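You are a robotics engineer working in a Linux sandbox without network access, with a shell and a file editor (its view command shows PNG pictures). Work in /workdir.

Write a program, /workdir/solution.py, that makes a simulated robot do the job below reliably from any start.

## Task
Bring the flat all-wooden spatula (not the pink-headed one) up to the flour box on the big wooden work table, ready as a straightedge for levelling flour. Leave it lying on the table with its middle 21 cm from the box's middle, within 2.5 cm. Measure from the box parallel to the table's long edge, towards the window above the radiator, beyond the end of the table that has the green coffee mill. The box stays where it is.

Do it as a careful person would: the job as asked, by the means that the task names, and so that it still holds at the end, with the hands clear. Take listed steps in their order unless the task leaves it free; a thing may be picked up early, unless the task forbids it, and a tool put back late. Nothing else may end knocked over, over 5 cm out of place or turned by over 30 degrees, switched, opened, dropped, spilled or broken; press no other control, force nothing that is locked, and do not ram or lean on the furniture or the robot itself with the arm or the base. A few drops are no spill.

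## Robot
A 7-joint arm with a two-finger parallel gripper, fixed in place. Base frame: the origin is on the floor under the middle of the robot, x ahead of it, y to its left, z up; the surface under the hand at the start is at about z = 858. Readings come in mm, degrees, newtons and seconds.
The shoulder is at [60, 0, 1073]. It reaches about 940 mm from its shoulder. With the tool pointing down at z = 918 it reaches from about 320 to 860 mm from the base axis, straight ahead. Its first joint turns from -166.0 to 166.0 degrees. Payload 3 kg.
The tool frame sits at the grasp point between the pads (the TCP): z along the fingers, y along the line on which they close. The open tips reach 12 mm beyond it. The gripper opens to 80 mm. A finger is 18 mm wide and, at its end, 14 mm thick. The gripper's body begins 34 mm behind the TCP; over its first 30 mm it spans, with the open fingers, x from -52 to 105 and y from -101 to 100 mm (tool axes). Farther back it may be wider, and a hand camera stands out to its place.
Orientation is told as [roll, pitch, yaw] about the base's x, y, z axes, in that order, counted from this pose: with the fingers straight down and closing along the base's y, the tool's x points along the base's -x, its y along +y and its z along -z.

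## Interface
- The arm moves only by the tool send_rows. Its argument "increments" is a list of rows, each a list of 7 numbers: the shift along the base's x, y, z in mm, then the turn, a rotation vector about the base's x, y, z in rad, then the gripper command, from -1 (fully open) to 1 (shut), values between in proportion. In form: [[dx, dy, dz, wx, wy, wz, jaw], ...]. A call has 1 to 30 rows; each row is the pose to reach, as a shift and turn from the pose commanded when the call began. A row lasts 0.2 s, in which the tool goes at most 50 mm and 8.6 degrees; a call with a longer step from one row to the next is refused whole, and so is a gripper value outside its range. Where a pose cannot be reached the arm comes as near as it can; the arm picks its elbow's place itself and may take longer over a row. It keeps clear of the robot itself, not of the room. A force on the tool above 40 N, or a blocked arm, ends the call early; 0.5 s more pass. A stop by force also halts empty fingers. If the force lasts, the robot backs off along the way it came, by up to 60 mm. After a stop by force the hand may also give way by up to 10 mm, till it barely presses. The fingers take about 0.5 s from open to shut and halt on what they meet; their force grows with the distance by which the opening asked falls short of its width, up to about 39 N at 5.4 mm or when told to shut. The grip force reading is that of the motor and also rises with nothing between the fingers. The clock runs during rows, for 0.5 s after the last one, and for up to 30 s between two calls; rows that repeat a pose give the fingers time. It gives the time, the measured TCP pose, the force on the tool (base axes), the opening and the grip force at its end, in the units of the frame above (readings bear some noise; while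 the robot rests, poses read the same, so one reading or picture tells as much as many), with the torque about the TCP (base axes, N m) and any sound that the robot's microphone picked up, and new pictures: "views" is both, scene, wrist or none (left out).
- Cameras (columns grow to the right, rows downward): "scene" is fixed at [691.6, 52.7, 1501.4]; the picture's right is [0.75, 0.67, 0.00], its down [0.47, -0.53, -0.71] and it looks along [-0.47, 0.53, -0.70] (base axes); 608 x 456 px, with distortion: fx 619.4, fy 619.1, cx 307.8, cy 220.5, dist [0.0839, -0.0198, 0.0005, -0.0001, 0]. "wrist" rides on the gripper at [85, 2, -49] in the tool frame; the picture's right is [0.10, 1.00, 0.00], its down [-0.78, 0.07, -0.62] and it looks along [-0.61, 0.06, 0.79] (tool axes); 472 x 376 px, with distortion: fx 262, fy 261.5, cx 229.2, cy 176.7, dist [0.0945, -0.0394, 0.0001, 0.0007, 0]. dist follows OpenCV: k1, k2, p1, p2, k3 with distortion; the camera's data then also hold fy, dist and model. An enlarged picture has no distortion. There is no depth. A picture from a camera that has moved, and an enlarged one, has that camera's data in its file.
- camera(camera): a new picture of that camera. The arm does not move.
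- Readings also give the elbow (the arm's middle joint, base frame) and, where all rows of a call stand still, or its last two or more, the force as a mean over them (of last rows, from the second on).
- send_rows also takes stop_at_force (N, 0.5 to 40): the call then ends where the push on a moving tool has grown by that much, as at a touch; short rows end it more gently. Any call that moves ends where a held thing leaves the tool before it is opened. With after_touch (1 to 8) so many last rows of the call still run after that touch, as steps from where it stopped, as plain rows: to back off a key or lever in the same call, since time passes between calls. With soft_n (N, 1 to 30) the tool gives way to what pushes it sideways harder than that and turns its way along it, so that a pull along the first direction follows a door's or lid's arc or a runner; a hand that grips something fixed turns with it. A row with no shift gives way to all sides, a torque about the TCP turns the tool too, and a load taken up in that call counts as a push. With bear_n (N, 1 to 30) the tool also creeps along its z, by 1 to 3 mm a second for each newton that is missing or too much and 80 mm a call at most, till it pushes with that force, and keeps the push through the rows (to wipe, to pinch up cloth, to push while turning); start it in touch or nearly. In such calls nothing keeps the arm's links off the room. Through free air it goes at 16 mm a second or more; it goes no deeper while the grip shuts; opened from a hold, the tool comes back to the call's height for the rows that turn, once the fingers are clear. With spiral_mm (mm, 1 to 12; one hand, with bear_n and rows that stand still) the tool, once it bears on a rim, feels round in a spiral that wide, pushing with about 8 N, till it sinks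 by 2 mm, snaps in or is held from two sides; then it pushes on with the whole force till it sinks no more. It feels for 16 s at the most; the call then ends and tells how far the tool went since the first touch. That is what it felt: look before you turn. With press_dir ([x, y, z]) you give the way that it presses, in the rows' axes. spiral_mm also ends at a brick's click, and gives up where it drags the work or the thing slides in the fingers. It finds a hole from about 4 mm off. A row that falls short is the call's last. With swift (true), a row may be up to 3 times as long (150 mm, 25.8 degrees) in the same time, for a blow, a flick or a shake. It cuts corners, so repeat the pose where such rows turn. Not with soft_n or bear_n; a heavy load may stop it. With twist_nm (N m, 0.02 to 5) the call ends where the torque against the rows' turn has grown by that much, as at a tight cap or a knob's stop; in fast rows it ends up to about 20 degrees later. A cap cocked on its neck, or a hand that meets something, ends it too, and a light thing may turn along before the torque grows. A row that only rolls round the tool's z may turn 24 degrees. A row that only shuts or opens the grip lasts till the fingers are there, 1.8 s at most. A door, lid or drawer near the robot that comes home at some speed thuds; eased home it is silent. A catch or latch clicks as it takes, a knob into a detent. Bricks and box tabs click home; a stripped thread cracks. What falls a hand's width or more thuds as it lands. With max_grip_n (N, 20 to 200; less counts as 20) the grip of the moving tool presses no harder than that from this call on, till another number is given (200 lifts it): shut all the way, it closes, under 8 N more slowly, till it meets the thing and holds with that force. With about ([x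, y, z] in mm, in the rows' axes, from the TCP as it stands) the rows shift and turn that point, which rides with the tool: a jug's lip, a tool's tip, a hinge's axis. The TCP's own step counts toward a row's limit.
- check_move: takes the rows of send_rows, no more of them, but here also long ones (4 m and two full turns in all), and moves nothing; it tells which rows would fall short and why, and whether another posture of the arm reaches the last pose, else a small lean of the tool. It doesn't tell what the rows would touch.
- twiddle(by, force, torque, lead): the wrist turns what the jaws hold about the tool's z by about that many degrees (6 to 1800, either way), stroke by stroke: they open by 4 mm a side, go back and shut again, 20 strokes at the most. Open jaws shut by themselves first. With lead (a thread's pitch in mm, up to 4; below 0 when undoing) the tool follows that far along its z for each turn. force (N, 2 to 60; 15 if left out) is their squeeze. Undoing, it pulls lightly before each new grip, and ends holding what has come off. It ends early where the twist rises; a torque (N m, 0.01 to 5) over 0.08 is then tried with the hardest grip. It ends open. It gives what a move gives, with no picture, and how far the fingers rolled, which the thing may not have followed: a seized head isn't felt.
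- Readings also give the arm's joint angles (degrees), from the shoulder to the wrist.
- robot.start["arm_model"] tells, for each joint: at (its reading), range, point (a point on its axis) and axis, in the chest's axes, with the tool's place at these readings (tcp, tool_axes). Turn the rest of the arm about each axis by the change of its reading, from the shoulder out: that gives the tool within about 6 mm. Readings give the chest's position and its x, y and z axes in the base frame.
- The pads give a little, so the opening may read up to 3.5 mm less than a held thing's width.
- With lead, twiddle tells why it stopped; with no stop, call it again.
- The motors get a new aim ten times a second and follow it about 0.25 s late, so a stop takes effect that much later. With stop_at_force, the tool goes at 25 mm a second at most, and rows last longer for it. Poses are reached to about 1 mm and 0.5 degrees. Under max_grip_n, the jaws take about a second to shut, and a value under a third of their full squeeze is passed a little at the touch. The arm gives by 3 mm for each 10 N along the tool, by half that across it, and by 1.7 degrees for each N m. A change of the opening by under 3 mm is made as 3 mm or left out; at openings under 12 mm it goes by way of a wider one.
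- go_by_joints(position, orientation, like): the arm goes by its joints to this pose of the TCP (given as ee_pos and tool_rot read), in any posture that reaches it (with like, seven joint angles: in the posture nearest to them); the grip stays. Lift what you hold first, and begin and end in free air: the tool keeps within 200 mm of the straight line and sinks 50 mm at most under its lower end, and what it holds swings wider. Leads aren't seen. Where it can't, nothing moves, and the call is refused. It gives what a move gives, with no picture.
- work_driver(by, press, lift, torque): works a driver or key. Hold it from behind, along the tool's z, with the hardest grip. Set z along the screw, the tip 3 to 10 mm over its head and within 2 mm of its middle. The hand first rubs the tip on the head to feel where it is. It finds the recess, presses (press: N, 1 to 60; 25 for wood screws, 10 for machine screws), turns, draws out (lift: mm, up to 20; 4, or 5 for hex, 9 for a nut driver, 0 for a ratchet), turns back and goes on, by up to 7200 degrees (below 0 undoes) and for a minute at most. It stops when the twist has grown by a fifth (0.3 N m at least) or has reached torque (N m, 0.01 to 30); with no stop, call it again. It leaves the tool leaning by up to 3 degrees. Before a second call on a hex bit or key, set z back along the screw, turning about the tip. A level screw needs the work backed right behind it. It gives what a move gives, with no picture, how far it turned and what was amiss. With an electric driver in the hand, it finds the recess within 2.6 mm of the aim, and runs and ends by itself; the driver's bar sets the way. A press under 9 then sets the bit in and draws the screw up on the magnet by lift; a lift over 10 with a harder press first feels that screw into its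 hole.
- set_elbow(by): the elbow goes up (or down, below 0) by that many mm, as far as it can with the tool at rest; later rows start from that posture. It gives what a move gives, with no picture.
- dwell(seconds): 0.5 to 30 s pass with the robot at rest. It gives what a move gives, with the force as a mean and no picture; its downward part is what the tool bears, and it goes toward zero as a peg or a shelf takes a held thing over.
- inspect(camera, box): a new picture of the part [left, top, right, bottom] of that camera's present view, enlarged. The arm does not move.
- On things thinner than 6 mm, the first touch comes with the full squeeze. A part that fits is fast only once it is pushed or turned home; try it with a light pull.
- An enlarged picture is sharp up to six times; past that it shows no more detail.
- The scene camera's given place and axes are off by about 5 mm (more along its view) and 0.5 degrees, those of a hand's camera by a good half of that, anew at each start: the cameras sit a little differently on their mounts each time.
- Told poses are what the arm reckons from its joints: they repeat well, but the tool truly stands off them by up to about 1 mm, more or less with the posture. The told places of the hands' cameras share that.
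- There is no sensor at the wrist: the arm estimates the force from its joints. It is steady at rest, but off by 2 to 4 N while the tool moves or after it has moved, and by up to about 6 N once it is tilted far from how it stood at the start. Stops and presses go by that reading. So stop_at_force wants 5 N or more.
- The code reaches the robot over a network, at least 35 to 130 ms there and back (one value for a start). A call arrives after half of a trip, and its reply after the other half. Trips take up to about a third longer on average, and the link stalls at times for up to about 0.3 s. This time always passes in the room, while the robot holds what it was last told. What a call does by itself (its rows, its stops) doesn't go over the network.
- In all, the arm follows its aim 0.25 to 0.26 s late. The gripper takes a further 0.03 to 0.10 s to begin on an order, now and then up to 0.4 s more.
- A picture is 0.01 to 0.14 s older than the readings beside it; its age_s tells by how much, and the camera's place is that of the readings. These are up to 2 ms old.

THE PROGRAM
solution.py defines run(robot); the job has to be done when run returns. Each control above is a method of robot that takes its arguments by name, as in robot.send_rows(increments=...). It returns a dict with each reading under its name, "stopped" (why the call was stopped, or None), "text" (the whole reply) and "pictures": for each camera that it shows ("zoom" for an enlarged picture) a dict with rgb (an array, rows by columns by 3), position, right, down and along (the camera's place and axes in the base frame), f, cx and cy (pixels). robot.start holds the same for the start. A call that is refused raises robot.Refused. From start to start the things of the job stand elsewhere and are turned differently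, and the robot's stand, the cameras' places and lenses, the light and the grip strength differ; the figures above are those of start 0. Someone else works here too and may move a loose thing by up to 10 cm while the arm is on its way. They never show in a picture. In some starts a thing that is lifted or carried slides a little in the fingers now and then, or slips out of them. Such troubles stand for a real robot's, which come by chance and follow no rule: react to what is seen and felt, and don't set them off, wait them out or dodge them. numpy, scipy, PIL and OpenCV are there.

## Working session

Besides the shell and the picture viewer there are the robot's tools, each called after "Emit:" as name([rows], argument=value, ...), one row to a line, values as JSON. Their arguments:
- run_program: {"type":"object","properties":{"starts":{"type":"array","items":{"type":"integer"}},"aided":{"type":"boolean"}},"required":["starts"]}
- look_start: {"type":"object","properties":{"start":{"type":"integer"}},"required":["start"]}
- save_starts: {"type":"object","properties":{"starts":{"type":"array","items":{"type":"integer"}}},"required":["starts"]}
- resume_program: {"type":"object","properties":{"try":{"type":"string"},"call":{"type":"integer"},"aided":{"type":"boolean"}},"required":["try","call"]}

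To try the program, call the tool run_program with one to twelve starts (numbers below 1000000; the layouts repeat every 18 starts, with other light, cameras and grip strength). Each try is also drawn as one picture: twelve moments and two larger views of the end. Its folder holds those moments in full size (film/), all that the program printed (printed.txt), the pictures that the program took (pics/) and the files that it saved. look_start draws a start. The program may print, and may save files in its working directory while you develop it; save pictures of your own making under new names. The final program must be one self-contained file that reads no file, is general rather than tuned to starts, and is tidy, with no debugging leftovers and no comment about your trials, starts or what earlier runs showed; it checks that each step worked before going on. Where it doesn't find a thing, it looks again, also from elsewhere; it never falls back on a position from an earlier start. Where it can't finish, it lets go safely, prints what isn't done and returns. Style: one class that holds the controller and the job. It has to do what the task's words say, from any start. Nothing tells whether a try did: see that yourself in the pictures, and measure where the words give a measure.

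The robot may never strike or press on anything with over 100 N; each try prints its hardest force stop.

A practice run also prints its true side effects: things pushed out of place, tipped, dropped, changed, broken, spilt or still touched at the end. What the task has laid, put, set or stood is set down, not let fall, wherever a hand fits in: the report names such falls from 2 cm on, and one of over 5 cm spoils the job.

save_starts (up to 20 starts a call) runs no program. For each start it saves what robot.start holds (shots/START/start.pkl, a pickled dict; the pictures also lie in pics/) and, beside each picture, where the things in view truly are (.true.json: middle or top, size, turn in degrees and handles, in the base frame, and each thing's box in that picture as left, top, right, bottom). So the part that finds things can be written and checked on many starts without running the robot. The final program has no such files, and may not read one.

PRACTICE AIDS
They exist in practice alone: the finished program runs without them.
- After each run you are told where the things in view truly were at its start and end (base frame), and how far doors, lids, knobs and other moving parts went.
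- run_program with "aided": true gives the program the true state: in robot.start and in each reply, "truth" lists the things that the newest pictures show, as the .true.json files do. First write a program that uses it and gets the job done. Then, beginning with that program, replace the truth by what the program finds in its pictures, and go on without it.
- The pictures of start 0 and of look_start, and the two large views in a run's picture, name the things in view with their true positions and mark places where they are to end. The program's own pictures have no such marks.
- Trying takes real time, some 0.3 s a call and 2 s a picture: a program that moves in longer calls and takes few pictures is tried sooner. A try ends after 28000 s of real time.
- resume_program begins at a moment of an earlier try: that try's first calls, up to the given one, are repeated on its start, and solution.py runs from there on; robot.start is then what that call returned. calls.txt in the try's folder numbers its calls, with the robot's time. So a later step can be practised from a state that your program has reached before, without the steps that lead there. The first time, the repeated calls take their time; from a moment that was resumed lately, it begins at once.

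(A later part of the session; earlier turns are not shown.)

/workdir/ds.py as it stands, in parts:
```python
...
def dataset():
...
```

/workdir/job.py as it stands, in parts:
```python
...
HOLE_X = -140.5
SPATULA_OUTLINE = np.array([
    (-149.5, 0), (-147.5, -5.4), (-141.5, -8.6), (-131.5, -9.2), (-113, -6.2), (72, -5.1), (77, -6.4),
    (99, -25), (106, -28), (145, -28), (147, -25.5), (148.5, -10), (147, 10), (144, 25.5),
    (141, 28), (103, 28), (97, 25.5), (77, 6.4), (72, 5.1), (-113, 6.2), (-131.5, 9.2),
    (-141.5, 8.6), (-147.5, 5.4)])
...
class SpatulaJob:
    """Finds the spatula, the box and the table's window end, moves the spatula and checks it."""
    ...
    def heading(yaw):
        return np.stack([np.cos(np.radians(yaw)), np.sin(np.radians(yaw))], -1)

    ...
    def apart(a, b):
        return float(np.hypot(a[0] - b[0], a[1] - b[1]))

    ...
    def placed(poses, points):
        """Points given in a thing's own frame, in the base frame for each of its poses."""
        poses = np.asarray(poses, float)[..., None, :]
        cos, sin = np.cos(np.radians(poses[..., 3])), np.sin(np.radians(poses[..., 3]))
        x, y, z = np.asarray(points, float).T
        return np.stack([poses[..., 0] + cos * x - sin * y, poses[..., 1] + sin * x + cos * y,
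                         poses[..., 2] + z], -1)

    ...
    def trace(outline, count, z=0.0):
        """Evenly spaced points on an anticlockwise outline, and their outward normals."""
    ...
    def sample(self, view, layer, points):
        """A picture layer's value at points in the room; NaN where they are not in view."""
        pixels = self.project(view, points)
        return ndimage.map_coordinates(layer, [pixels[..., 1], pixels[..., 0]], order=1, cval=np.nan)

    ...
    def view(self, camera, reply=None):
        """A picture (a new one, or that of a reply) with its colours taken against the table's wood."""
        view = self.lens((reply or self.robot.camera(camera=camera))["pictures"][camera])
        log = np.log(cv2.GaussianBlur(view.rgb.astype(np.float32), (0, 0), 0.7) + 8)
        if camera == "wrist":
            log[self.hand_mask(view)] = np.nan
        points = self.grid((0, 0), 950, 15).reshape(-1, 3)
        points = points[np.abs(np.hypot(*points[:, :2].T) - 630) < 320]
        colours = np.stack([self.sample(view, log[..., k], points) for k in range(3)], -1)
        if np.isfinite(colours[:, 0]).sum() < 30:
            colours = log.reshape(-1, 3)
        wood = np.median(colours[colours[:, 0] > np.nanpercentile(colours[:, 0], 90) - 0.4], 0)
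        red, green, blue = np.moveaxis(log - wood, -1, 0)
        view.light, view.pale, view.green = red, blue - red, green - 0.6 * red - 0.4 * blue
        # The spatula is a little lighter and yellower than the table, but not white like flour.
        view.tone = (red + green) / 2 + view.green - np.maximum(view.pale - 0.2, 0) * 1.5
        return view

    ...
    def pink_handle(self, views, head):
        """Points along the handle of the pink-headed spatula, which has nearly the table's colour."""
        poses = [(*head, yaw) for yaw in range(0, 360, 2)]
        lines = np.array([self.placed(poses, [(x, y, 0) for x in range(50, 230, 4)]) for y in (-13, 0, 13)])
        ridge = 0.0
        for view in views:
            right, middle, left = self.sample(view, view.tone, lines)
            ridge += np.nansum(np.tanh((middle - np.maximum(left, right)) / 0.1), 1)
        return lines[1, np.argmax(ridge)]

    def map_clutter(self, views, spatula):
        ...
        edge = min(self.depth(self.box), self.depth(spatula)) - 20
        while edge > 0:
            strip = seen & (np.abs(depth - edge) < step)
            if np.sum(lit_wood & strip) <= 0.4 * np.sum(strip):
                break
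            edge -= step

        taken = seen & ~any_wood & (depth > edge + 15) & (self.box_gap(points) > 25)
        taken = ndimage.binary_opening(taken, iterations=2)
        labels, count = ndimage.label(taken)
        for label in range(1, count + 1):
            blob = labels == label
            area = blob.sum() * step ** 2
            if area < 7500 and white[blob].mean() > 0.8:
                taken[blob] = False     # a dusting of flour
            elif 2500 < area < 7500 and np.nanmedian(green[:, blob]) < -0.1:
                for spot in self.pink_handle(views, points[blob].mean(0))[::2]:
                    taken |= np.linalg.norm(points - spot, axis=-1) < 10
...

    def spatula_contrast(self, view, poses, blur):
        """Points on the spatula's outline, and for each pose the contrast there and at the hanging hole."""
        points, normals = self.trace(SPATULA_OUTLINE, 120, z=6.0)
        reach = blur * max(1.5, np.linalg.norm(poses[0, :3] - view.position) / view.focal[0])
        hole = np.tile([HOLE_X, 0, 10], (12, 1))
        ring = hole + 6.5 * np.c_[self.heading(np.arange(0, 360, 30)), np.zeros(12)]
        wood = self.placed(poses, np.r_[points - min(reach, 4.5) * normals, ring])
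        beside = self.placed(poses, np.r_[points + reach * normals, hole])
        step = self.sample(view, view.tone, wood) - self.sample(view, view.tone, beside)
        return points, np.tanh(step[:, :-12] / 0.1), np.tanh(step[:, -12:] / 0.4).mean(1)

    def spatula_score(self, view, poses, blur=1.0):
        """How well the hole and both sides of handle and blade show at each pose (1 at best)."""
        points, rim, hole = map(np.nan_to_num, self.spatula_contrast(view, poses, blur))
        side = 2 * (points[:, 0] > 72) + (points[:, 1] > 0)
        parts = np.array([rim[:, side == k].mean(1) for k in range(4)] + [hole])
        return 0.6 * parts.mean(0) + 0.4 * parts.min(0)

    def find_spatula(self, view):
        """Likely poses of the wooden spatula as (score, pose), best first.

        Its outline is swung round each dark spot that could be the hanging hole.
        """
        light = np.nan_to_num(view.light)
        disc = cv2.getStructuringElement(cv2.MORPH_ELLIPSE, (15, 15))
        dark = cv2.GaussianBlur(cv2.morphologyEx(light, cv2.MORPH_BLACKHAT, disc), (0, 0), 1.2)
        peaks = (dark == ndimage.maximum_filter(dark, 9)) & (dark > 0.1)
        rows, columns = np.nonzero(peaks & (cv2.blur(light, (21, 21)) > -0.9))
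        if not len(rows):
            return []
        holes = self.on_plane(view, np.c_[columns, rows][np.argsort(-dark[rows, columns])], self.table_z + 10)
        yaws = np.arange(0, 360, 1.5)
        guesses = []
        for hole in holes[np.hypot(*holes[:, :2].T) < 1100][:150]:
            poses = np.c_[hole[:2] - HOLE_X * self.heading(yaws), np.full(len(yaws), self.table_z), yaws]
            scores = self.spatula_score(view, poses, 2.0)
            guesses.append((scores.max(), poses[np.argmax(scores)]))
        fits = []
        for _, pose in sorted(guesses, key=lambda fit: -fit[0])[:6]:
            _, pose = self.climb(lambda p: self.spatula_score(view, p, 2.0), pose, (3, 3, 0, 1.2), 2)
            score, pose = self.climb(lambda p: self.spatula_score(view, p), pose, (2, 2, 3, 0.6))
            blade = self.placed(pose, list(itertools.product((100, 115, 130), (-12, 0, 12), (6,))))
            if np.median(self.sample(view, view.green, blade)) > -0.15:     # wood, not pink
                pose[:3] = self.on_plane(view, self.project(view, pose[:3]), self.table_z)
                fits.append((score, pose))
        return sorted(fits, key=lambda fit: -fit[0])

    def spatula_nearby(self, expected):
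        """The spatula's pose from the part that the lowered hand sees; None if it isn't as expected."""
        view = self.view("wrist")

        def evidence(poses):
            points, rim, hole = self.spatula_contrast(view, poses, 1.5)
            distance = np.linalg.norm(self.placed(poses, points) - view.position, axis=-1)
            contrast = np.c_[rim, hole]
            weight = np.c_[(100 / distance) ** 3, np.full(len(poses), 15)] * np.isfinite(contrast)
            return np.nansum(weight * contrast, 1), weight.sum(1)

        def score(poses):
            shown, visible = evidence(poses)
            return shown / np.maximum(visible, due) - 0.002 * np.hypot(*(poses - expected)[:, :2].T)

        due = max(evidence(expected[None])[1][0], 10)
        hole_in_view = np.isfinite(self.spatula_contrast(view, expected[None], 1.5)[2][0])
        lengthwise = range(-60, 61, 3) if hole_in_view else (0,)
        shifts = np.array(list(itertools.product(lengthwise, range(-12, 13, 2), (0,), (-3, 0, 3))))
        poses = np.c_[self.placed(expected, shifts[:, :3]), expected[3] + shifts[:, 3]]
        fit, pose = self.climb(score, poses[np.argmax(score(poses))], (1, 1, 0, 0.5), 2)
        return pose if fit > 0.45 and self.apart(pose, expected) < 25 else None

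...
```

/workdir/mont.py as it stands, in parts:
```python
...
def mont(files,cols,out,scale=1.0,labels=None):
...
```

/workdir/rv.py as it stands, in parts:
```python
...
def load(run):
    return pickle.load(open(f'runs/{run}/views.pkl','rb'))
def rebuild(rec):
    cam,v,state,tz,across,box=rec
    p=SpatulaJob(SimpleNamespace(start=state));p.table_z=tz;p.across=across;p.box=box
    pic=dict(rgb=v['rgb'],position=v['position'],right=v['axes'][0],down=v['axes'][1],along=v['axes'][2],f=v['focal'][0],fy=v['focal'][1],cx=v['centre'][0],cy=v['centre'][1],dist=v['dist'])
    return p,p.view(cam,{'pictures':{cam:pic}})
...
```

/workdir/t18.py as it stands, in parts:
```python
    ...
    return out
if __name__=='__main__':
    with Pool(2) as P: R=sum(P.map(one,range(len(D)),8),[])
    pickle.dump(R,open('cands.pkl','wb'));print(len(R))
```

```bash
cd /workdir && cat > t19.py <<'E'
from job import *
import pickle
np.set_printoptions(precision=2,suppress=True,linewidth=190)
R=pickle.load(open('cands.pkl','rb'))
best={}
for r in R:
    if r['true'] and r['s']>best.get(r['name'],dict(s=0))['s']: best[r['name']]=r
R=[r for r in R if not r['true']]+[r for r in best.values() if np.isfinite(r['steps']).mean()>.95]
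S=np.nan_to_num(np.array([r['steps'] for r in R]));tr=np.array([r['true'] for r in R]);run=np.array([':' in r['name'] for r in R]);dz=np.array([r['dz'] for r in R]);col=np.array([r['col'] for r in R])
pts,_=SpatulaJob.trace(SPATULA_OUTLINE,120)
def agg(cuts,mode,hk=12,k=(.1,.12),w=.4,hs=.4,low=1):
    rim=np.tanh(S[:,:2,:-12]/np.array(k)[:,None]);hole=np.sort(np.tanh(S[:,:2,-12:]/hs),-1)[...,:hk].mean(-1)
    part=2*np.digitize(pts[:,0],cuts)+(pts[:,1]>0)
    if cuts[-1]>140: part=np.minimum(part,2*len(cuts))
    P=np.array([rim[...,part==j].mean(-1) for j in np.unique(part)]+[hole])
    if mode=='part': P=P.max(-1,keepdims=True)
    return ((1-w)*P.mean(0)+w*np.sort(P,0)[:low].mean(0)).max(-1)
def rep(nm,s,detail=False):
    f=~tr&(np.abs(dz)<20)&~(col[:,0,0]<-.15)
    print(f'{nm:52}','T',np.sort(s[tr&run])[[0,1,2,4,8,16]],'F',np.sort(s[f&run])[::-1][[0,1,2,4,8]],'| T',np.percentile(s[tr&~run],[0,5,20]),'F',np.sort(s[f&~run])[::-1][[0,2,8]])
    if detail:
        for i in np.argsort(np.where(tr&run,s,9))[:8]: print('  T',R[i]['name'],s[i].round(2),dz[i],col[i].ravel())
        for i in np.argsort(np.where(~tr,-s,9))[:10]: print('  F',R[i]['name'],s[i].round(2),dz[i],col[i].ravel())
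if __name__=='__main__':
  print('dz true run',np.percentile(dz[tr&run],[0,2,50,98,100]),np.percentile(dz[tr&~run],[0,2,50,98,100]))
  for cuts in ([72],[72,100],[25,72,100],[72,100,143],[25,72,100,143],[30,100,143]):
    for mode in ('pose','part'):
        for hk,low in ((12,1),(6,1),(6,2),(6,3)):
            rep(f'{cuts} {mode} hk{hk} low{low}',agg(cuts,mode,hk,low=low))
E
python3 t19.py
```

```text
dz true run [-14.25  -8.21   3.     9.     9.75] [-13.5  -10.47   2.25  16.5   31.5 ]
[72] pose hk12 low1                                  T [0.3  0.34 0.52 0.59 0.66 0.72] F [0.67 0.5  0.5  0.46 0.45] | T [0.42 0.55 0.63] F [0.6  0.58 0.49]
[72] pose hk6 low1                                   T [0.26 0.27 0.52 0.58 0.66 0.72] F [0.59 0.5  0.49 0.46 0.44] | T [0.37 0.54 0.63] F [0.58 0.47 0.45]
[72] pose hk6 low2                                   T [0.26 0.3  0.52 0.59 0.7  0.75] F [0.62 0.5  0.5  0.47 0.45] | T [0.43 0.57 0.66] F [0.66 0.52 0.46]
[72] pose hk6 low3                                   T [0.28 0.32 0.55 0.63 0.72 0.77] F [0.63 0.56 0.55 0.52 0.48] | T [0.44 0.59 0.7 ] F [0.72 0.54 0.5 ]
[72] part hk12 low1                                  T [0.3  0.35 0.52 0.6  0.66 0.75] F [0.68 0.58 0.5  0.5  0.47] | T [0.42 0.56 0.65] F [0.62 0.58 0.51]
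[72] part hk6 low1                                   T [0.26 0.27 0.52 0.6  0.66 0.74] F [0.6  0.55 0.5  0.48 0.46] | T [0.42 0.56 0.64] F [0.58 0.51 0.48]
[72] part hk6 low2                                   T [0.27 0.3  0.52 0.62 0.72 0.77] F [0.63 0.56 0.5  0.5  0.47] | T [0.43 0.58 0.67] F [0.67 0.54 0.49]
[72] part hk6 low3                                   T [0.28 0.32 0.55 0.66 0.75 0.79] F [0.64 0.59 0.56 0.53 0.51] | T [0.48 0.61 0.71] F [0.72 0.57 0.52]
[72, 100] pose hk12 low1                             T [0.23 0.29 0.4  0.49 0.58 0.69] F [0.66 0.48 0.47 0.46 0.43] | T [0.29 0.44 0.56] F [0.62 0.49 0.47]
[72, 100] pose hk6 low1                              T [0.2  0.23 0.4  0.49 0.58 0.68] F [0.61 0.47 0.44 0.41 0.39] | T [0.29 0.42 0.56] F [0.49 0.48 0.41]
[72, 100] pose hk6 low2                              T [0.21 0.25 0.43 0.53 0.65 0.71] F [0.63 0.47 0.46 0.42 0.41] | T [0.29 0.47 0.58] F [0.55 0.51 0.45]
[72, 100] pose hk6 low3                              T [0.21 0.27 0.48 0.57 0.68 0.74] F [0.64 0.5  0.46 0.44 0.43] | T [0.31 0.52 0.62] F [0.56 0.53 0.48]
[72, 100] part hk12 low1                             T [0.23 0.33 0.4  0.51 0.59 0.7 ] F [0.67 0.5  0.49 0.48 0.45] | T [0.29 0.45 0.57] F [0.65 0.55 0.49]
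[72, 100] part hk6 low1                              T [0.2  0.24 0.4  0.51 0.59 0.7 ] F [0.62 0.48 0.48 0.46 0.41] | T [0.29 0.44 0.57] F [0.52 0.49 0.46]
[72, 100] part hk6 low2                              T [0.21 0.28 0.44 0.53 0.68 0.74] F [0.64 0.48 0.48 0.47 0.44] | T [0.29 0.49 0.59] F [0.58 0.53 0.47]
[72, 100] part hk6 low3                              T [0.22 0.29 0.49 0.6  0.72 0.76] F [0.65 0.51 0.5  0.49 0.47] | T [0.31 0.53 0.63] F [0.6  0.55 0.49]
[25, 72, 100] pose hk12 low1                         T [0.27 0.34 0.43 0.52 0.6  0.7 ] F [0.67 0.46 0.45 0.43 0.41] | T [0.34 0.46 0.59] F [0.6  0.49 0.44]
[25, 72, 100] pose hk6 low1                          T [0.25 0.29 0.43 0.52 0.59 0.7 ] F [0.64 0.44 0.42 0.4  0.37] | T [0.34 0.45 0.59] F [0.52 0.49 0.4 ]
[25, 72, 100] pose hk6 low2                          T [0.25 0.31 0.46 0.54 0.63 0.72] F [0.65 0.47 0.45 0.42 0.4 ] | T [0.34 0.51 0.6 ] F [0.55 0.53 0.42]
[25, 72, 100] pose hk6 low3                          T [0.26 0.32 0.51 0.59 0.66 0.75] F [0.65 0.49 0.46 0.44 0.42] | T [0.36 0.55 0.65] F [0.59 0.55 0.44]
[25, 72, 100] part hk12 low1                         T [0.27 0.37 0.44 0.54 0.61 0.72] F [0.69 0.48 0.46 0.45 0.44] | T [0.34 0.47 0.6 ] F [0.66 0.52 0.48]
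[25, 72, 100] part hk6 low1                          T [0.25 0.29 0.44 0.54 0.6  0.72] F [0.65 0.46 0.44 0.43 0.42] | T [0.34 0.47 0.59] F [0.54 0.5  0.43]
[25, 72, 100] part hk6 low2                          T [0.26 0.33 0.47 0.56 0.64 0.75] F [0.66 0.48 0.48 0.47 0.43] | T [0.34 0.52 0.62] F [0.59 0.55 0.45]
[25, 72, 100] part hk6 low3                          T [0.26 0.34 0.51 0.62 0.68 0.77] F [0.67 0.51 0.49 0.49 0.46] | T [0.36 0.55 0.65] F [0.61 0.56 0.48]
[72, 100, 143] pose hk12 low1                        T [0.17 0.28 0.35 0.37 0.51 0.59] F [0.47 0.46 0.46 0.46 0.43] | T [0.22 0.38 0.46] F [0.48 0.47 0.44]
[72, 100, 143] pose hk6 low1                         T [0.15 0.23 0.35 0.37 0.51 0.59] F [0.46 0.45 0.44 0.42 0.39] | T [0.22 0.38 0.45] F [0.48 0.44 0.41]
[72, 100, 143] pose hk6 low2                         T [0.17 0.25 0.36 0.44 0.55 0.66] F [0.53 0.46 0.45 0.43 0.4 ] | T [0.25 0.41 0.49] F [0.48 0.47 0.43]
[72, 100, 143] pose hk6 low3                         T [0.18 0.26 0.4  0.51 0.6  0.7 ] F [0.58 0.47 0.46 0.44 0.42] | T [0.26 0.45 0.54] F [0.52 0.5  0.46]
[72, 100, 143] part hk12 low1                        T [0.2  0.32 0.35 0.39 0.51 0.6 ] F [0.49 0.49 0.48 0.47 0.45] | T [0.22 0.39 0.46] F [0.5  0.49 0.47]
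[72, 100, 143] part hk6 low1                         T [0.17 0.26 0.35 0.39 0.51 0.6 ] F [0.48 0.48 0.47 0.46 0.42] | T [0.22 0.39 0.46] F [0.49 0.45 0.43]
[72, 100, 143] part hk6 low2                         T [0.18 0.28 0.37 0.46 0.59 0.68] F [0.55 0.48 0.48 0.47 0.44] | T [0.25 0.42 0.51] F [0.52 0.48 0.45]
[72, 100, 143] part hk6 low3                         T [0.19 0.3  0.41 0.51 0.64 0.72] F [0.59 0.49 0.49 0.48 0.47] | T [0.26 0.48 0.56] F [0.55 0.52 0.5 ]
[25, 72, 100, 143] pose hk12 low1                    T [0.21 0.33 0.39 0.41 0.52 0.6 ] F [0.48 0.45 0.44 0.43 0.4 ] | T [0.26 0.4  0.49] F [0.47 0.46 0.44]
[25, 72, 100, 143] pose hk6 low1                     T [0.19 0.28 0.39 0.41 0.52 0.6 ] F [0.47 0.44 0.43 0.38 0.36] | T [0.26 0.4  0.48] F [0.45 0.44 0.39]
[25, 72, 100, 143] pose hk6 low2                     T [0.21 0.3  0.4  0.48 0.56 0.65] F [0.56 0.45 0.44 0.39 0.37] | T [0.29 0.44 0.52] F [0.49 0.46 0.4 ]
[25, 72, 100, 143] pose hk6 low3                     T [0.23 0.31 0.44 0.53 0.62 0.71] F [0.59 0.46 0.45 0.41 0.39] | T [0.31 0.47 0.57] F [0.53 0.51 0.41]
[25, 72, 100, 143] part hk12 low1                    T [0.23 0.36 0.39 0.42 0.53 0.61] F [0.49 0.47 0.45 0.45 0.44] | T [0.26 0.42 0.5 ] F [0.5  0.49 0.46]
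[25, 72, 100, 143] part hk6 low1                     T [0.21 0.3  0.39 0.42 0.53 0.61] F [0.48 0.46 0.44 0.43 0.41] | T [0.26 0.42 0.49] F [0.49 0.46 0.42]
[25, 72, 100, 143] part hk6 low2                     T [0.22 0.33 0.4  0.49 0.58 0.7 ] F [0.57 0.47 0.46 0.44 0.44] | T [0.29 0.45 0.54] F [0.53 0.49 0.44]
[25, 72, 100, 143] part hk6 low3                     T [0.24 0.34 0.44 0.54 0.63 0.73] F [0.61 0.48 0.48 0.47 0.45] | T [0.31 0.5  0.58] F [0.55 0.53 0.45]
[30, 100, 143] pose hk12 low1                        T [0.22 0.34 0.36 0.37 0.52 0.59] F [0.47 0.47 0.45 0.44 0.42] | T [0.28 0.39 0.47] F [0.48 0.47 0.44]
[30, 100, 143] pose hk6 low1                         T [0.19 0.28 0.36 0.37 0.52 0.59] F [0.46 0.45 0.44 0.42 0.39] | T [0.28 0.39 0.46] F [0.44 0.43 0.4 ]
[30, 100, 143] pose hk6 low2                         T [0.23 0.3  0.37 0.44 0.57 0.65] F [0.54 0.49 0.44 0.43 0.41] | T [0.35 0.43 0.51] F [0.55 0.46 0.42]
[30, 100, 143] pose hk6 low3                         T [0.25 0.31 0.41 0.5  0.62 0.7 ] F [0.57 0.52 0.46 0.44 0.42] | T [0.4  0.48 0.57] F [0.6  0.49 0.44]
[30, 100, 143] part hk12 low1                        T [0.24 0.36 0.36 0.39 0.52 0.6 ] F [0.48 0.48 0.47 0.46 0.45] | T [0.28 0.41 0.49] F [0.5  0.49 0.46]
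[30, 100, 143] part hk6 low1                         T [0.22 0.3  0.36 0.38 0.52 0.6 ] F [0.47 0.46 0.46 0.45 0.43] | T [0.28 0.41 0.48] F [0.48 0.45 0.42]
[30, 100, 143] part hk6 low2                         T [0.24 0.32 0.37 0.45 0.61 0.68] F [0.55 0.52 0.49 0.46 0.45] | T [0.35 0.44 0.53] F [0.55 0.48 0.45]
[30, 100, 143] part hk6 low3                         T [0.26 0.37 0.41 0.5  0.66 0.72] F [0.59 0.54 0.52 0.48 0.46] | T [0.4  0.5  0.59] F [0.6  0.53 0.47]
```

```bash
cd /workdir && python3 - <<'E'
from t19 import *
s=agg([72],'pose',6)
rep('',s,True)
d=col[:,0]-col[:,1]
print('true: lowest blade-handle green');
for i in np.argsort(np.where(tr,np.nan_to_num(d[:,0]),9))[:10]: print(R[i]['name'],s[i].round(2),col[i].ravel(),d[i])
print('false with woody handle and bright pale blade')
m=~tr&(col[:,1,2]>-.1)&(col[:,1,0]>-.06)&(col[:,0,2]>-.1)&(d[:,0]<-.04)&(s>.33)
for i in [i for i in np.argsort(-s) if m[i]][:26]: print(R[i]['name'],s[i].round(2),R[i]['pose'].round(),col[i].ravel(),d[i])
H=S[:,2,-12:].min(1)
print('hole min true run',np.sort(H[tr&run])[:12],'other',np.percentile(H[tr&~run],[0,5,10,25]))
print('hole min false',[(round(s[i],2),round(H[i],2)) for i in np.argsort(np.where(~tr,-s,9))[:24]].__repr__().replace('np.float64','').replace('np.float32',''))
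E
```

```text
                                                     T [0.26 0.27 0.52 0.58 0.66 0.72] F [0.59 0.5  0.49 0.46 0.44] | T [0.37 0.54 0.63] F [0.58 0.47 0.45]
  T 024_start2093:15 0.26 -3.0 [-0.04  0.14  0.12 -0.03  0.19  0.14]
  T 010_start52:33 0.27 -8.25 [0.03 0.07 0.01 0.01 0.06 0.02]
  T 010_start38:24 0.52 -3.0 [ 0.02 -0.    0.07  0.02  0.03  0.05]
  T 024_start2072:15 0.56 0.0 [0.03 0.05 0.07 0.06 0.16 0.12]
  T 009_start7:16 0.58 -5.25 [0.05 0.38 0.03 0.06 0.15 0.06]
  T 024_start2050:12 0.59 3.75 [-0.13  0.36  0.   -0.04  0.08  0.  ]
  T 009_start2:23 0.6 -3.75 [0.01 0.07 0.06 0.01 0.05 0.09]
  T 024_start2059:18 0.61 -2.25 [-0.01  0.07  0.11 -0.01  0.12  0.11]
  F 024_start2069:19 0.78 -33.0 [-0.29  0.61  0.22 -0.03  0.25  0.13]
  F 024_start2069:30 0.78 -32.25 [-0.28  0.61  0.24 -0.03  0.26  0.14]
  F 024_start2069:8 0.78 -36.0 [-0.29  0.61  0.23 -0.03  0.25  0.13]
  F 010_start53:8 0.74 -45.75 [-0.16  0.55  0.18  0.05  0.09  0.18]
  F 009_start6:15 0.73 -36.0 [-0.21  0.37  0.22 -0.02  0.07  0.15]
  F 010_start45:5 0.72 -38.25 [-0.26  0.41  0.28 -0.01 -0.01  0.13]
  F 010_start45:16 0.71 -38.25 [-0.26  0.42  0.28 -0.01 -0.02  0.13]
  F 010_start47:16 0.71 -44.25 [-0.26  0.41  0.22  0.03 -0.02  0.12]
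  F 010_start36:22 0.68 -28.5 [-0.23  0.4   0.16 -0.02  0.06  0.11]
  F 009_start4:30 0.65 -45.0 [-0.19  0.38  0.24  0.02  0.07  0.16]
true: lowest blade-handle green
024_start2050:12 0.59 [-0.13  0.36  0.   -0.04  0.08  0.  ] [-0.1   0.28 -0.  ]
024_start2050:10 0.66 [-0.13  0.32  0.   -0.03  0.06  0.  ] [-0.1   0.26 -0.  ]
024_start2050:11 0.83 [-0.14  0.39 -0.   -0.05  0.05  0.  ] [-0.09  0.35 -0.  ]
18scene 0.83 [-0.   -0.03 -0.05  0.04  0.16  0.09] [-0.05 -0.19 -0.15]
024_start2072:15 0.56 [0.03 0.05 0.07 0.06 0.16 0.12] [-0.03 -0.1  -0.05]
024_start2072:17 0.89 [ 0.01  0.09 -0.34  0.04  0.16  0.05] [-0.03 -0.07 -0.4 ]
8scene 0.91 [ 0.05 -0.05  0.1   0.08  0.02  0.1 ] [-0.02 -0.07 -0.  ]
2042scene 0.65 [ 0.04 -0.33  0.08  0.06 -0.16  0.14] [-0.02 -0.18 -0.06]
009_start10:14 0.9 [-0.02  0.16 -0.04 -0.    0.2   0.1 ] [-0.02 -0.04 -0.14]
010_start38:26 0.84 [ 0.    0.02 -0.24  0.02  0.04  0.01] [-0.02 -0.02 -0.25]
false with woody handle and bright pale blade
024_start2069:19 0.78 [364. 855. 833.  96.] [-0.29  0.61  0.22 -0.03  0.25  0.13] [-0.25  0.36  0.09]
024_start2069:30 0.78 [362. 859. 834.  96.] [-0.28  0.61  0.24 -0.03  0.26  0.14] [-0.25  0.35  0.09]
024_start2069:8 0.78 [365. 853. 832.  96.] [-0.29  0.61  0.23 -0.03  0.25  0.13] [-0.25  0.36  0.09]
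010_start53:8 0.74 [362. 863. 808.  97.] [-0.16  0.55  0.18  0.05  0.09  0.18] [-0.2   0.45  0.  ]
009_start6:15 0.73 [271. 983. 833.  81.] [-0.21  0.37  0.22 -0.02  0.07  0.15] [-0.19  0.3   0.07]
010_start45:5 0.72 [419. 838. 820.  48.] [-0.26  0.41  0.28 -0.01 -0.01  0.13] [-0.25  0.42  0.15]
010_start45:16 0.71 [422. 832. 825.  48.] [-0.26  0.42  0.28 -0.01 -0.02  0.13] [-0.26  0.43  0.14]
010_start47:16 0.71 [232. 868. 818. 101.] [-0.26  0.41  0.22  0.03 -0.02  0.12] [-0.29  0.42  0.1 ]
010_start36:22 0.68 [ 186. 1068.  835.   91.] [-0.23  0.4   0.16 -0.02  0.06  0.11] [-0.21  0.34  0.06]
009_start4:30 0.65 [478. 783. 819. 107.] [-0.19  0.38  0.24  0.02  0.07  0.16] [-0.2   0.3   0.08]
024_start2069:10 0.65 [356. 853. 844.  96.] [-0.28  0.55  0.24 -0.02  0.19  0.16] [-0.26  0.36  0.08]
31wrist 0.64 [419. 711. 836.  67.] [-0.22  0.47  0.29 -0.01  0.12  0.18] [-0.21  0.34  0.11]
009_start4:11 0.64 [477. 785. 818. 107.] [-0.19  0.38  0.24  0.02  0.07  0.17] [-0.21  0.31  0.07]
024_start2046:5 0.64 [356. 901. 832. 136.] [-0.29  0.51  0.29 -0.05  0.2   0.18] [-0.24  0.3   0.11]
009_start4:5 0.64 [478. 782. 820. 107.] [-0.2   0.38  0.25  0.01  0.06  0.17] [-0.2   0.31  0.08]
009_start4:20 0.63 [478. 781. 821. 107.] [-0.19  0.38  0.23  0.02  0.08  0.17] [-0.21  0.3   0.07]
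009_start3:5 0.63 [463. 818. 817. 110.] [-0.22  0.34  0.19  0.02  0.03  0.09] [-0.24  0.31  0.1 ]
009_start3:15 0.62 [463. 817. 817. 110.] [-0.22  0.34  0.19  0.02  0.03  0.08] [-0.24  0.31  0.11]
010_start36:5 0.61 [ 189. 1062.  841.   91.] [-0.21  0.42  0.12 -0.02  0.05  0.1 ] [-0.19  0.36  0.02]
010_start36:12 0.61 [ 190. 1062.  840.   91.] [-0.24  0.4   0.17 -0.02  0.07  0.1 ] [-0.22  0.33  0.07]
009_start9:24 0.6 [393. 774. 856.  47.] [-0.18  0.38  0.33 -0.01  0.02  0.24] [-0.17  0.35  0.09]
024_start2094:5 0.6 [276. 974. 832.  81.] [-0.26  0.54  0.13 -0.02  0.19  0.03] [-0.24  0.36  0.11]
009_start9:5 0.59 [393. 772. 859.  47.] [-0.12  0.48  0.23  0.01  0.05  0.22] [-0.12  0.43  0.01]
010_start53:5 0.59 [345. 865. 820.  97.] [-0.22  0.38  0.23  0.04 -0.01  0.16] [-0.26  0.39  0.07]
009_start6:5 0.56 [274. 975. 841.  81.] [-0.21  0.38  0.24 -0.02  0.08  0.16] [-0.19  0.3   0.08]
010_start37:6 0.56 [330. 758. 830.  90.] [-0.28  0.45  0.21 -0.03  0.05  0.14] [-0.25  0.4   0.07]
hole min true run [-0.04  0.    0.01  0.17  0.19  0.25  0.26  0.26  0.27  0.28  0.3   0.3 ] other [-0.34  0.12  0.19  0.32]
hole min false [((0.78), (0.68)), ((0.78), (0.41)), ((0.78), (0.5)), ((0.74), (0.43)), ((0.73), (0.25)), ((0.72), (0.24)), ((0.71), (0.21)), ((0.71), (0.85)), ((0.68), (0.15)), ((0.65), (0.28)), ((0.65), (0.0)), ((0.64), (0.29)), ((0.64), (0.47)), ((0.64), (0.27)), ((0.64), (0.32)), ((0.63), (0.15)), ((0.63), (0.17)), ((0.62), (0.16)), ((0.61), (0.2)), ((0.61), (0.15)), ((0.6), (-0.09)), ((0.6), (-0.05)), ((0.59), (-0.08)), ((0.59), (-0.06))]
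```

```bash
cd /workdir && cp job.py job_v4.py && python3 - <<'E'
s=open('job.py').read()
s=s.replace("""        # The spatula is a little lighter and yellower than the table, but not white like flour.
        view.tone = (red + green) / 2 + view.green - np.maximum(view.pale - 0.2, 0) * 1.5
""","""        # Depending on the light, the spatula is yellower than table and flour, or paler than the table.
        view.tones = ((red + green) / 2 + view.green - np.maximum(view.pale - 0.2, 0) * 1.5, 0.85 * blue)
""")
s=s.replace("""            right, middle, left = self.sample(view, view.tone, lines)
""","""            right, middle, left = self.sample(view, np.mean(view.tones, 0), lines)
""")
old=s[s.index("    def spatula_contrast"):s.index("    def find_spatula")]
new='''    def spatula_contrast(self, view, poses, blur):
        """Points on the spatula's outline, and by tone and pose the contrast there and all round the hole."""
        points, normals = self.trace(SPATULA_OUTLINE, 120, z=6.0)
        reach = blur * max(1.5, np.linalg.norm(poses[0, :3] - view.position) / view.focal[0])
        hole = np.tile([HOLE_X, 0, 10], (12, 1))
        ring = hole + 6.5 * np.c_[self.heading(np.arange(0, 360, 30)), np.zeros(12)]
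        wood = self.placed(poses, np.r_[points - min(reach, 4.5) * normals, ring])
        beside = self.placed(poses, np.r_[points + reach * normals, hole])
        step = np.array([self.sample(view, tone, wood) - self.sample(view, tone, beside) for tone in view.tones])
        return points, np.tanh(step[..., :-12] / 0.1), np.tanh(np.percentile(step[..., -12:], 15, axis=-1) / 0.25)

    def spatula_score(self, view, poses, blur=1.0):
        """How well the hole and both sides of handle and blade show at each pose (1 at best)."""
        points, rim, hole = map(np.nan_to_num, self.spatula_contrast(view, poses, blur))
        side = 2 * (points[:, 0] > 72) + (points[:, 1] > 0)
        parts = np.array([rim[..., side == k].mean(-1) for k in range(4)] + [hole])
        off_table = np.maximum(np.abs(poses[:, 2] - self.table_z) - 8, 0)
        return (0.6 * parts.mean(0) + 0.4 * parts.min(0)).max(0) - 0.02 * off_table

'''
s=s.replace(old,new)
s=s.replace("""            contrast = np.c_[rim, hole]
""","""            contrast = np.dstack([rim, hole])
""")
s=s.replace("""            return np.nansum(weight * contrast, 1), weight.sum(1)
""","""            return np.nansum(weight * contrast, -1).max(0), weight[0].sum(-1)
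""")
s=s.replace("expected[None], 1.5)[2][0])","expected[None], 1.5)[2]).all()")
s=s.replace("""        taken = ndimage.binary_opening(taken, iterations=2)
""","""        for spot in self.placed(spatula, self.trace(SPATULA_OUTLINE * [0.95, 0.5], 70, z=8.0)[0]):
            taken &= np.linalg.norm(points - spot, axis=-1) > 14
        taken = ndimage.binary_opening(taken, iterations=2)
""")
open('job.py','w').write(s)
E
cat t9.py; cat > t20.py <<'E'
from ds import *
import sys,warnings;warnings.simplefilter('ignore')
from multiprocessing import Pool
D=dataset()
def one(i):
    name,r,tr=D[i];p,v=rebuild(r);T=F=(0,None)
    for s,pose in p.find_spatula(v)[::-1]:
        if any(p.apart(pose,t)<25 and abs((pose[3]-t[3]+180)%360-180)<8 for t in tr) or (name in('2069scene','2047scene','2064scene') and s>.5): T=(s,pose)
        else: F=(s,pose)
    return name,T,F
if __name__=='__main__':
    with Pool(2) as P: R=P.map(one,range(len(D)),8)
    pickle.dump(R,open('new.pkl','wb'))
    old={r[0]:r[1][:,0] for r in pickle.load(open('var.pkl','rb'))}
    for n,T,F in sorted(R,key=lambda r:-r[2][0])[:14]: print('F',n,round(F[0],2),F[1].round())
    for run in (True,False):
        L=sorted([r for r in R if (':' in r[0])==run and r[0] in old and old[r[0]][2]>.5],key=lambda r:r[1][0]);print(len(L))
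        for n,T,F in L[:12]: print('T',n,round(T[0],2),old[n].round(2))
E
time python3 t20.py
```

```text
from rv import *
import re,sys,glob
last=[None]
c=SpatulaJob.climb
def climb(*a,**k): last[0]=c(*a,**k);return last[0]
SpatulaJob.climb=staticmethod(climb)
for f in sorted(sum((glob.glob('runs/'+a) for a in sys.argv[1:]),[])):
    run=f[5:];V=load(run);o=run
    for l in open(f+'/trace.txt'):
        m=re.search(r' view .*-> v(\d+)',l)
        if m: n=int(m[1])
        m=re.search(r'spatula_nearby \[(\[.*?\])\]',l)
        if m:
            e=np.array(eval(m[1]));p,v=rebuild(V[n]);p.view=lambda c:v
            r=p.spatula_nearby(e);d=(last[0][1]-e)[:2]@p.heading(e[3]+np.array([0,90])).T
            o+=f' |{n} {last[0][0]:.2f} {d[0]:.0f},{d[1]:.0f}'+('' if r is not None else ' X')
    print(o)
F 2029scene 0.78 [368. 153. 858.  90.]
F 009_start9:5 0.67 [393. 772. 858.  47.]
F 2056scene 0.54 [173. 399. 858. 280.]
F 010_start38:4 0.51 [-438. 1031.  858.  118.]
F 2072scene 0.51 [-115.  263.  858.  176.]
F 2114scene 0.49 [134. 350. 858. 282.]
F 024_start2050:5 0.48 [-1238.   135.   858.   180.]
F 2080scene 0.47 [129. 328. 858.  95.]
F 2082scene 0.47 [357. 868. 858. 137.]
F 2019scene 0.47 [212. 355. 858. 266.]
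F 024_start2069:41 0.47 [1111.  458.  866.   22.]
F 2026wrist 0.46 [115. 433. 858. 273.]
F 2022wrist 0.46 [ 31. 488. 858. 276.]
F 009_start9:24 0.46 [431. 808. 861.  47.]
159
T 009_start5:14 0.38 [0.61 0.36 0.61 0.64 0.65]
T 010_start50:15 0.39 [0.73 0.65 0.73 0.73 0.73]
T 009_start12:14 0.39 [0.52 0.57 0.57 0.57 0.58]
T 024_start2046:26 0.43 [0.62 0.77 0.77 0.77 0.77]
T 024_start2069:15 0.45 [0.59 0.75 0.75 0.75 0.75]
T 010_start38:24 0.52 [0.51 0.53 0.51 0.52 0.54]
T 024_start2072:15 0.59 [0.57 0.59 0.57 0.61 0.63]
T 009_start7:16 0.6 [0.59 0.55 0.59 0.6  0.66]
T 024_start2050:12 0.6 [0.3  0.59 0.59 0.59 0.6 ]
T 024_start2059:18 0.6 [0.58 0.62 0.62 0.61 0.66]
T 009_start2:23 0.62 [0.61 0.6  0.61 0.62 0.64]
T 024_start2069:40 0.64 [0.65 0.53 0.65 0.95 0.95]
194
T 2032wrist 0.33 [0.69 0.41 0.69 0.79 0.79]
T 11wrist 0.36 [0.58 0.34 0.58 0.35 0.36]
T 2074scene 0.49 [0.49 0.62 0.62 0.63 0.65]
T 2097scene 0.51 [0.47 0.51 0.51 0.53 0.54]
T 2091scene 0.53 [0.54 0.2  0.54 0.54 0.55]
T 2025scene 0.55 [0.54 0.07 0.54 0.55 0.56]
T 2002scene 0.55 [0.54 0.55 0.55 0.57 0.58]
T 17scene 0.56 [0.55 0.55 0.55 0.57 0.57]
T 2026scene 0.56 [0.57 0.57 0.57 0.58 0.59]
T 2027wrist 0.56 [0.55 0.54 0.55 0.59 0.6 ]
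T 2036wrist 0.56 [0.56 0.52 0.56 0.57 0.58]
T 2039scene 0.57 [0.56 0.56 0.56 0.57 0.59]
real	7m9.920s
user	14m6.654s
sys	0m1.955s
```

```bash
cd /workdir && cat > t21.py <<'E'
from ds import *
import sys,warnings;warnings.simplefilter('ignore')
R={r[0]:r for r in pickle.load(open('new.pkl','rb'))};DD={d[0]:d for d in dataset()}
ims=[];lab=[]
for n,k in [(n,1) for n in '009_start5:14 010_start50:15 009_start12:14 024_start2046:26 024_start2069:15 010_start38:24 024_start2072:15 009_start7:16 024_start2059:18 009_start2:23 024_start2069:40 2032wrist 024_start2093:15'.split()]+[(n,2) for n in '2029scene 009_start9:5 010_start38:4'.split()]:
    p,v=rebuild(DD[n][1]);s,pose=R[n][k]
    if pose is None: continue
    x,y=np.meshgrid(np.arange(-170,170,.72),np.arange(-50,50,.72))
    P=p.placed(pose,np.c_[x.ravel(),y.ravel(),0*x.ravel()+6]).reshape(*x.shape,3)
    a=np.ascontiguousarray(np.nan_to_num(np.dstack([p.sample(v,v.rgb[...,k]+0*v.light,P) for k in (2,1,0)])).astype(np.uint8))
    for q in p.trace(SPATULA_OUTLINE,60)[0]: a[int((q[1]+50)/.72),int((q[0]+170)/.72)]=(255,0,0)
    ims.append(a);lab.append(f'{n} {s:.2f}')
mont(ims,4,'pics/m.png',1,lab)
E
python3 t21.py
```

```text
(no output)
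```

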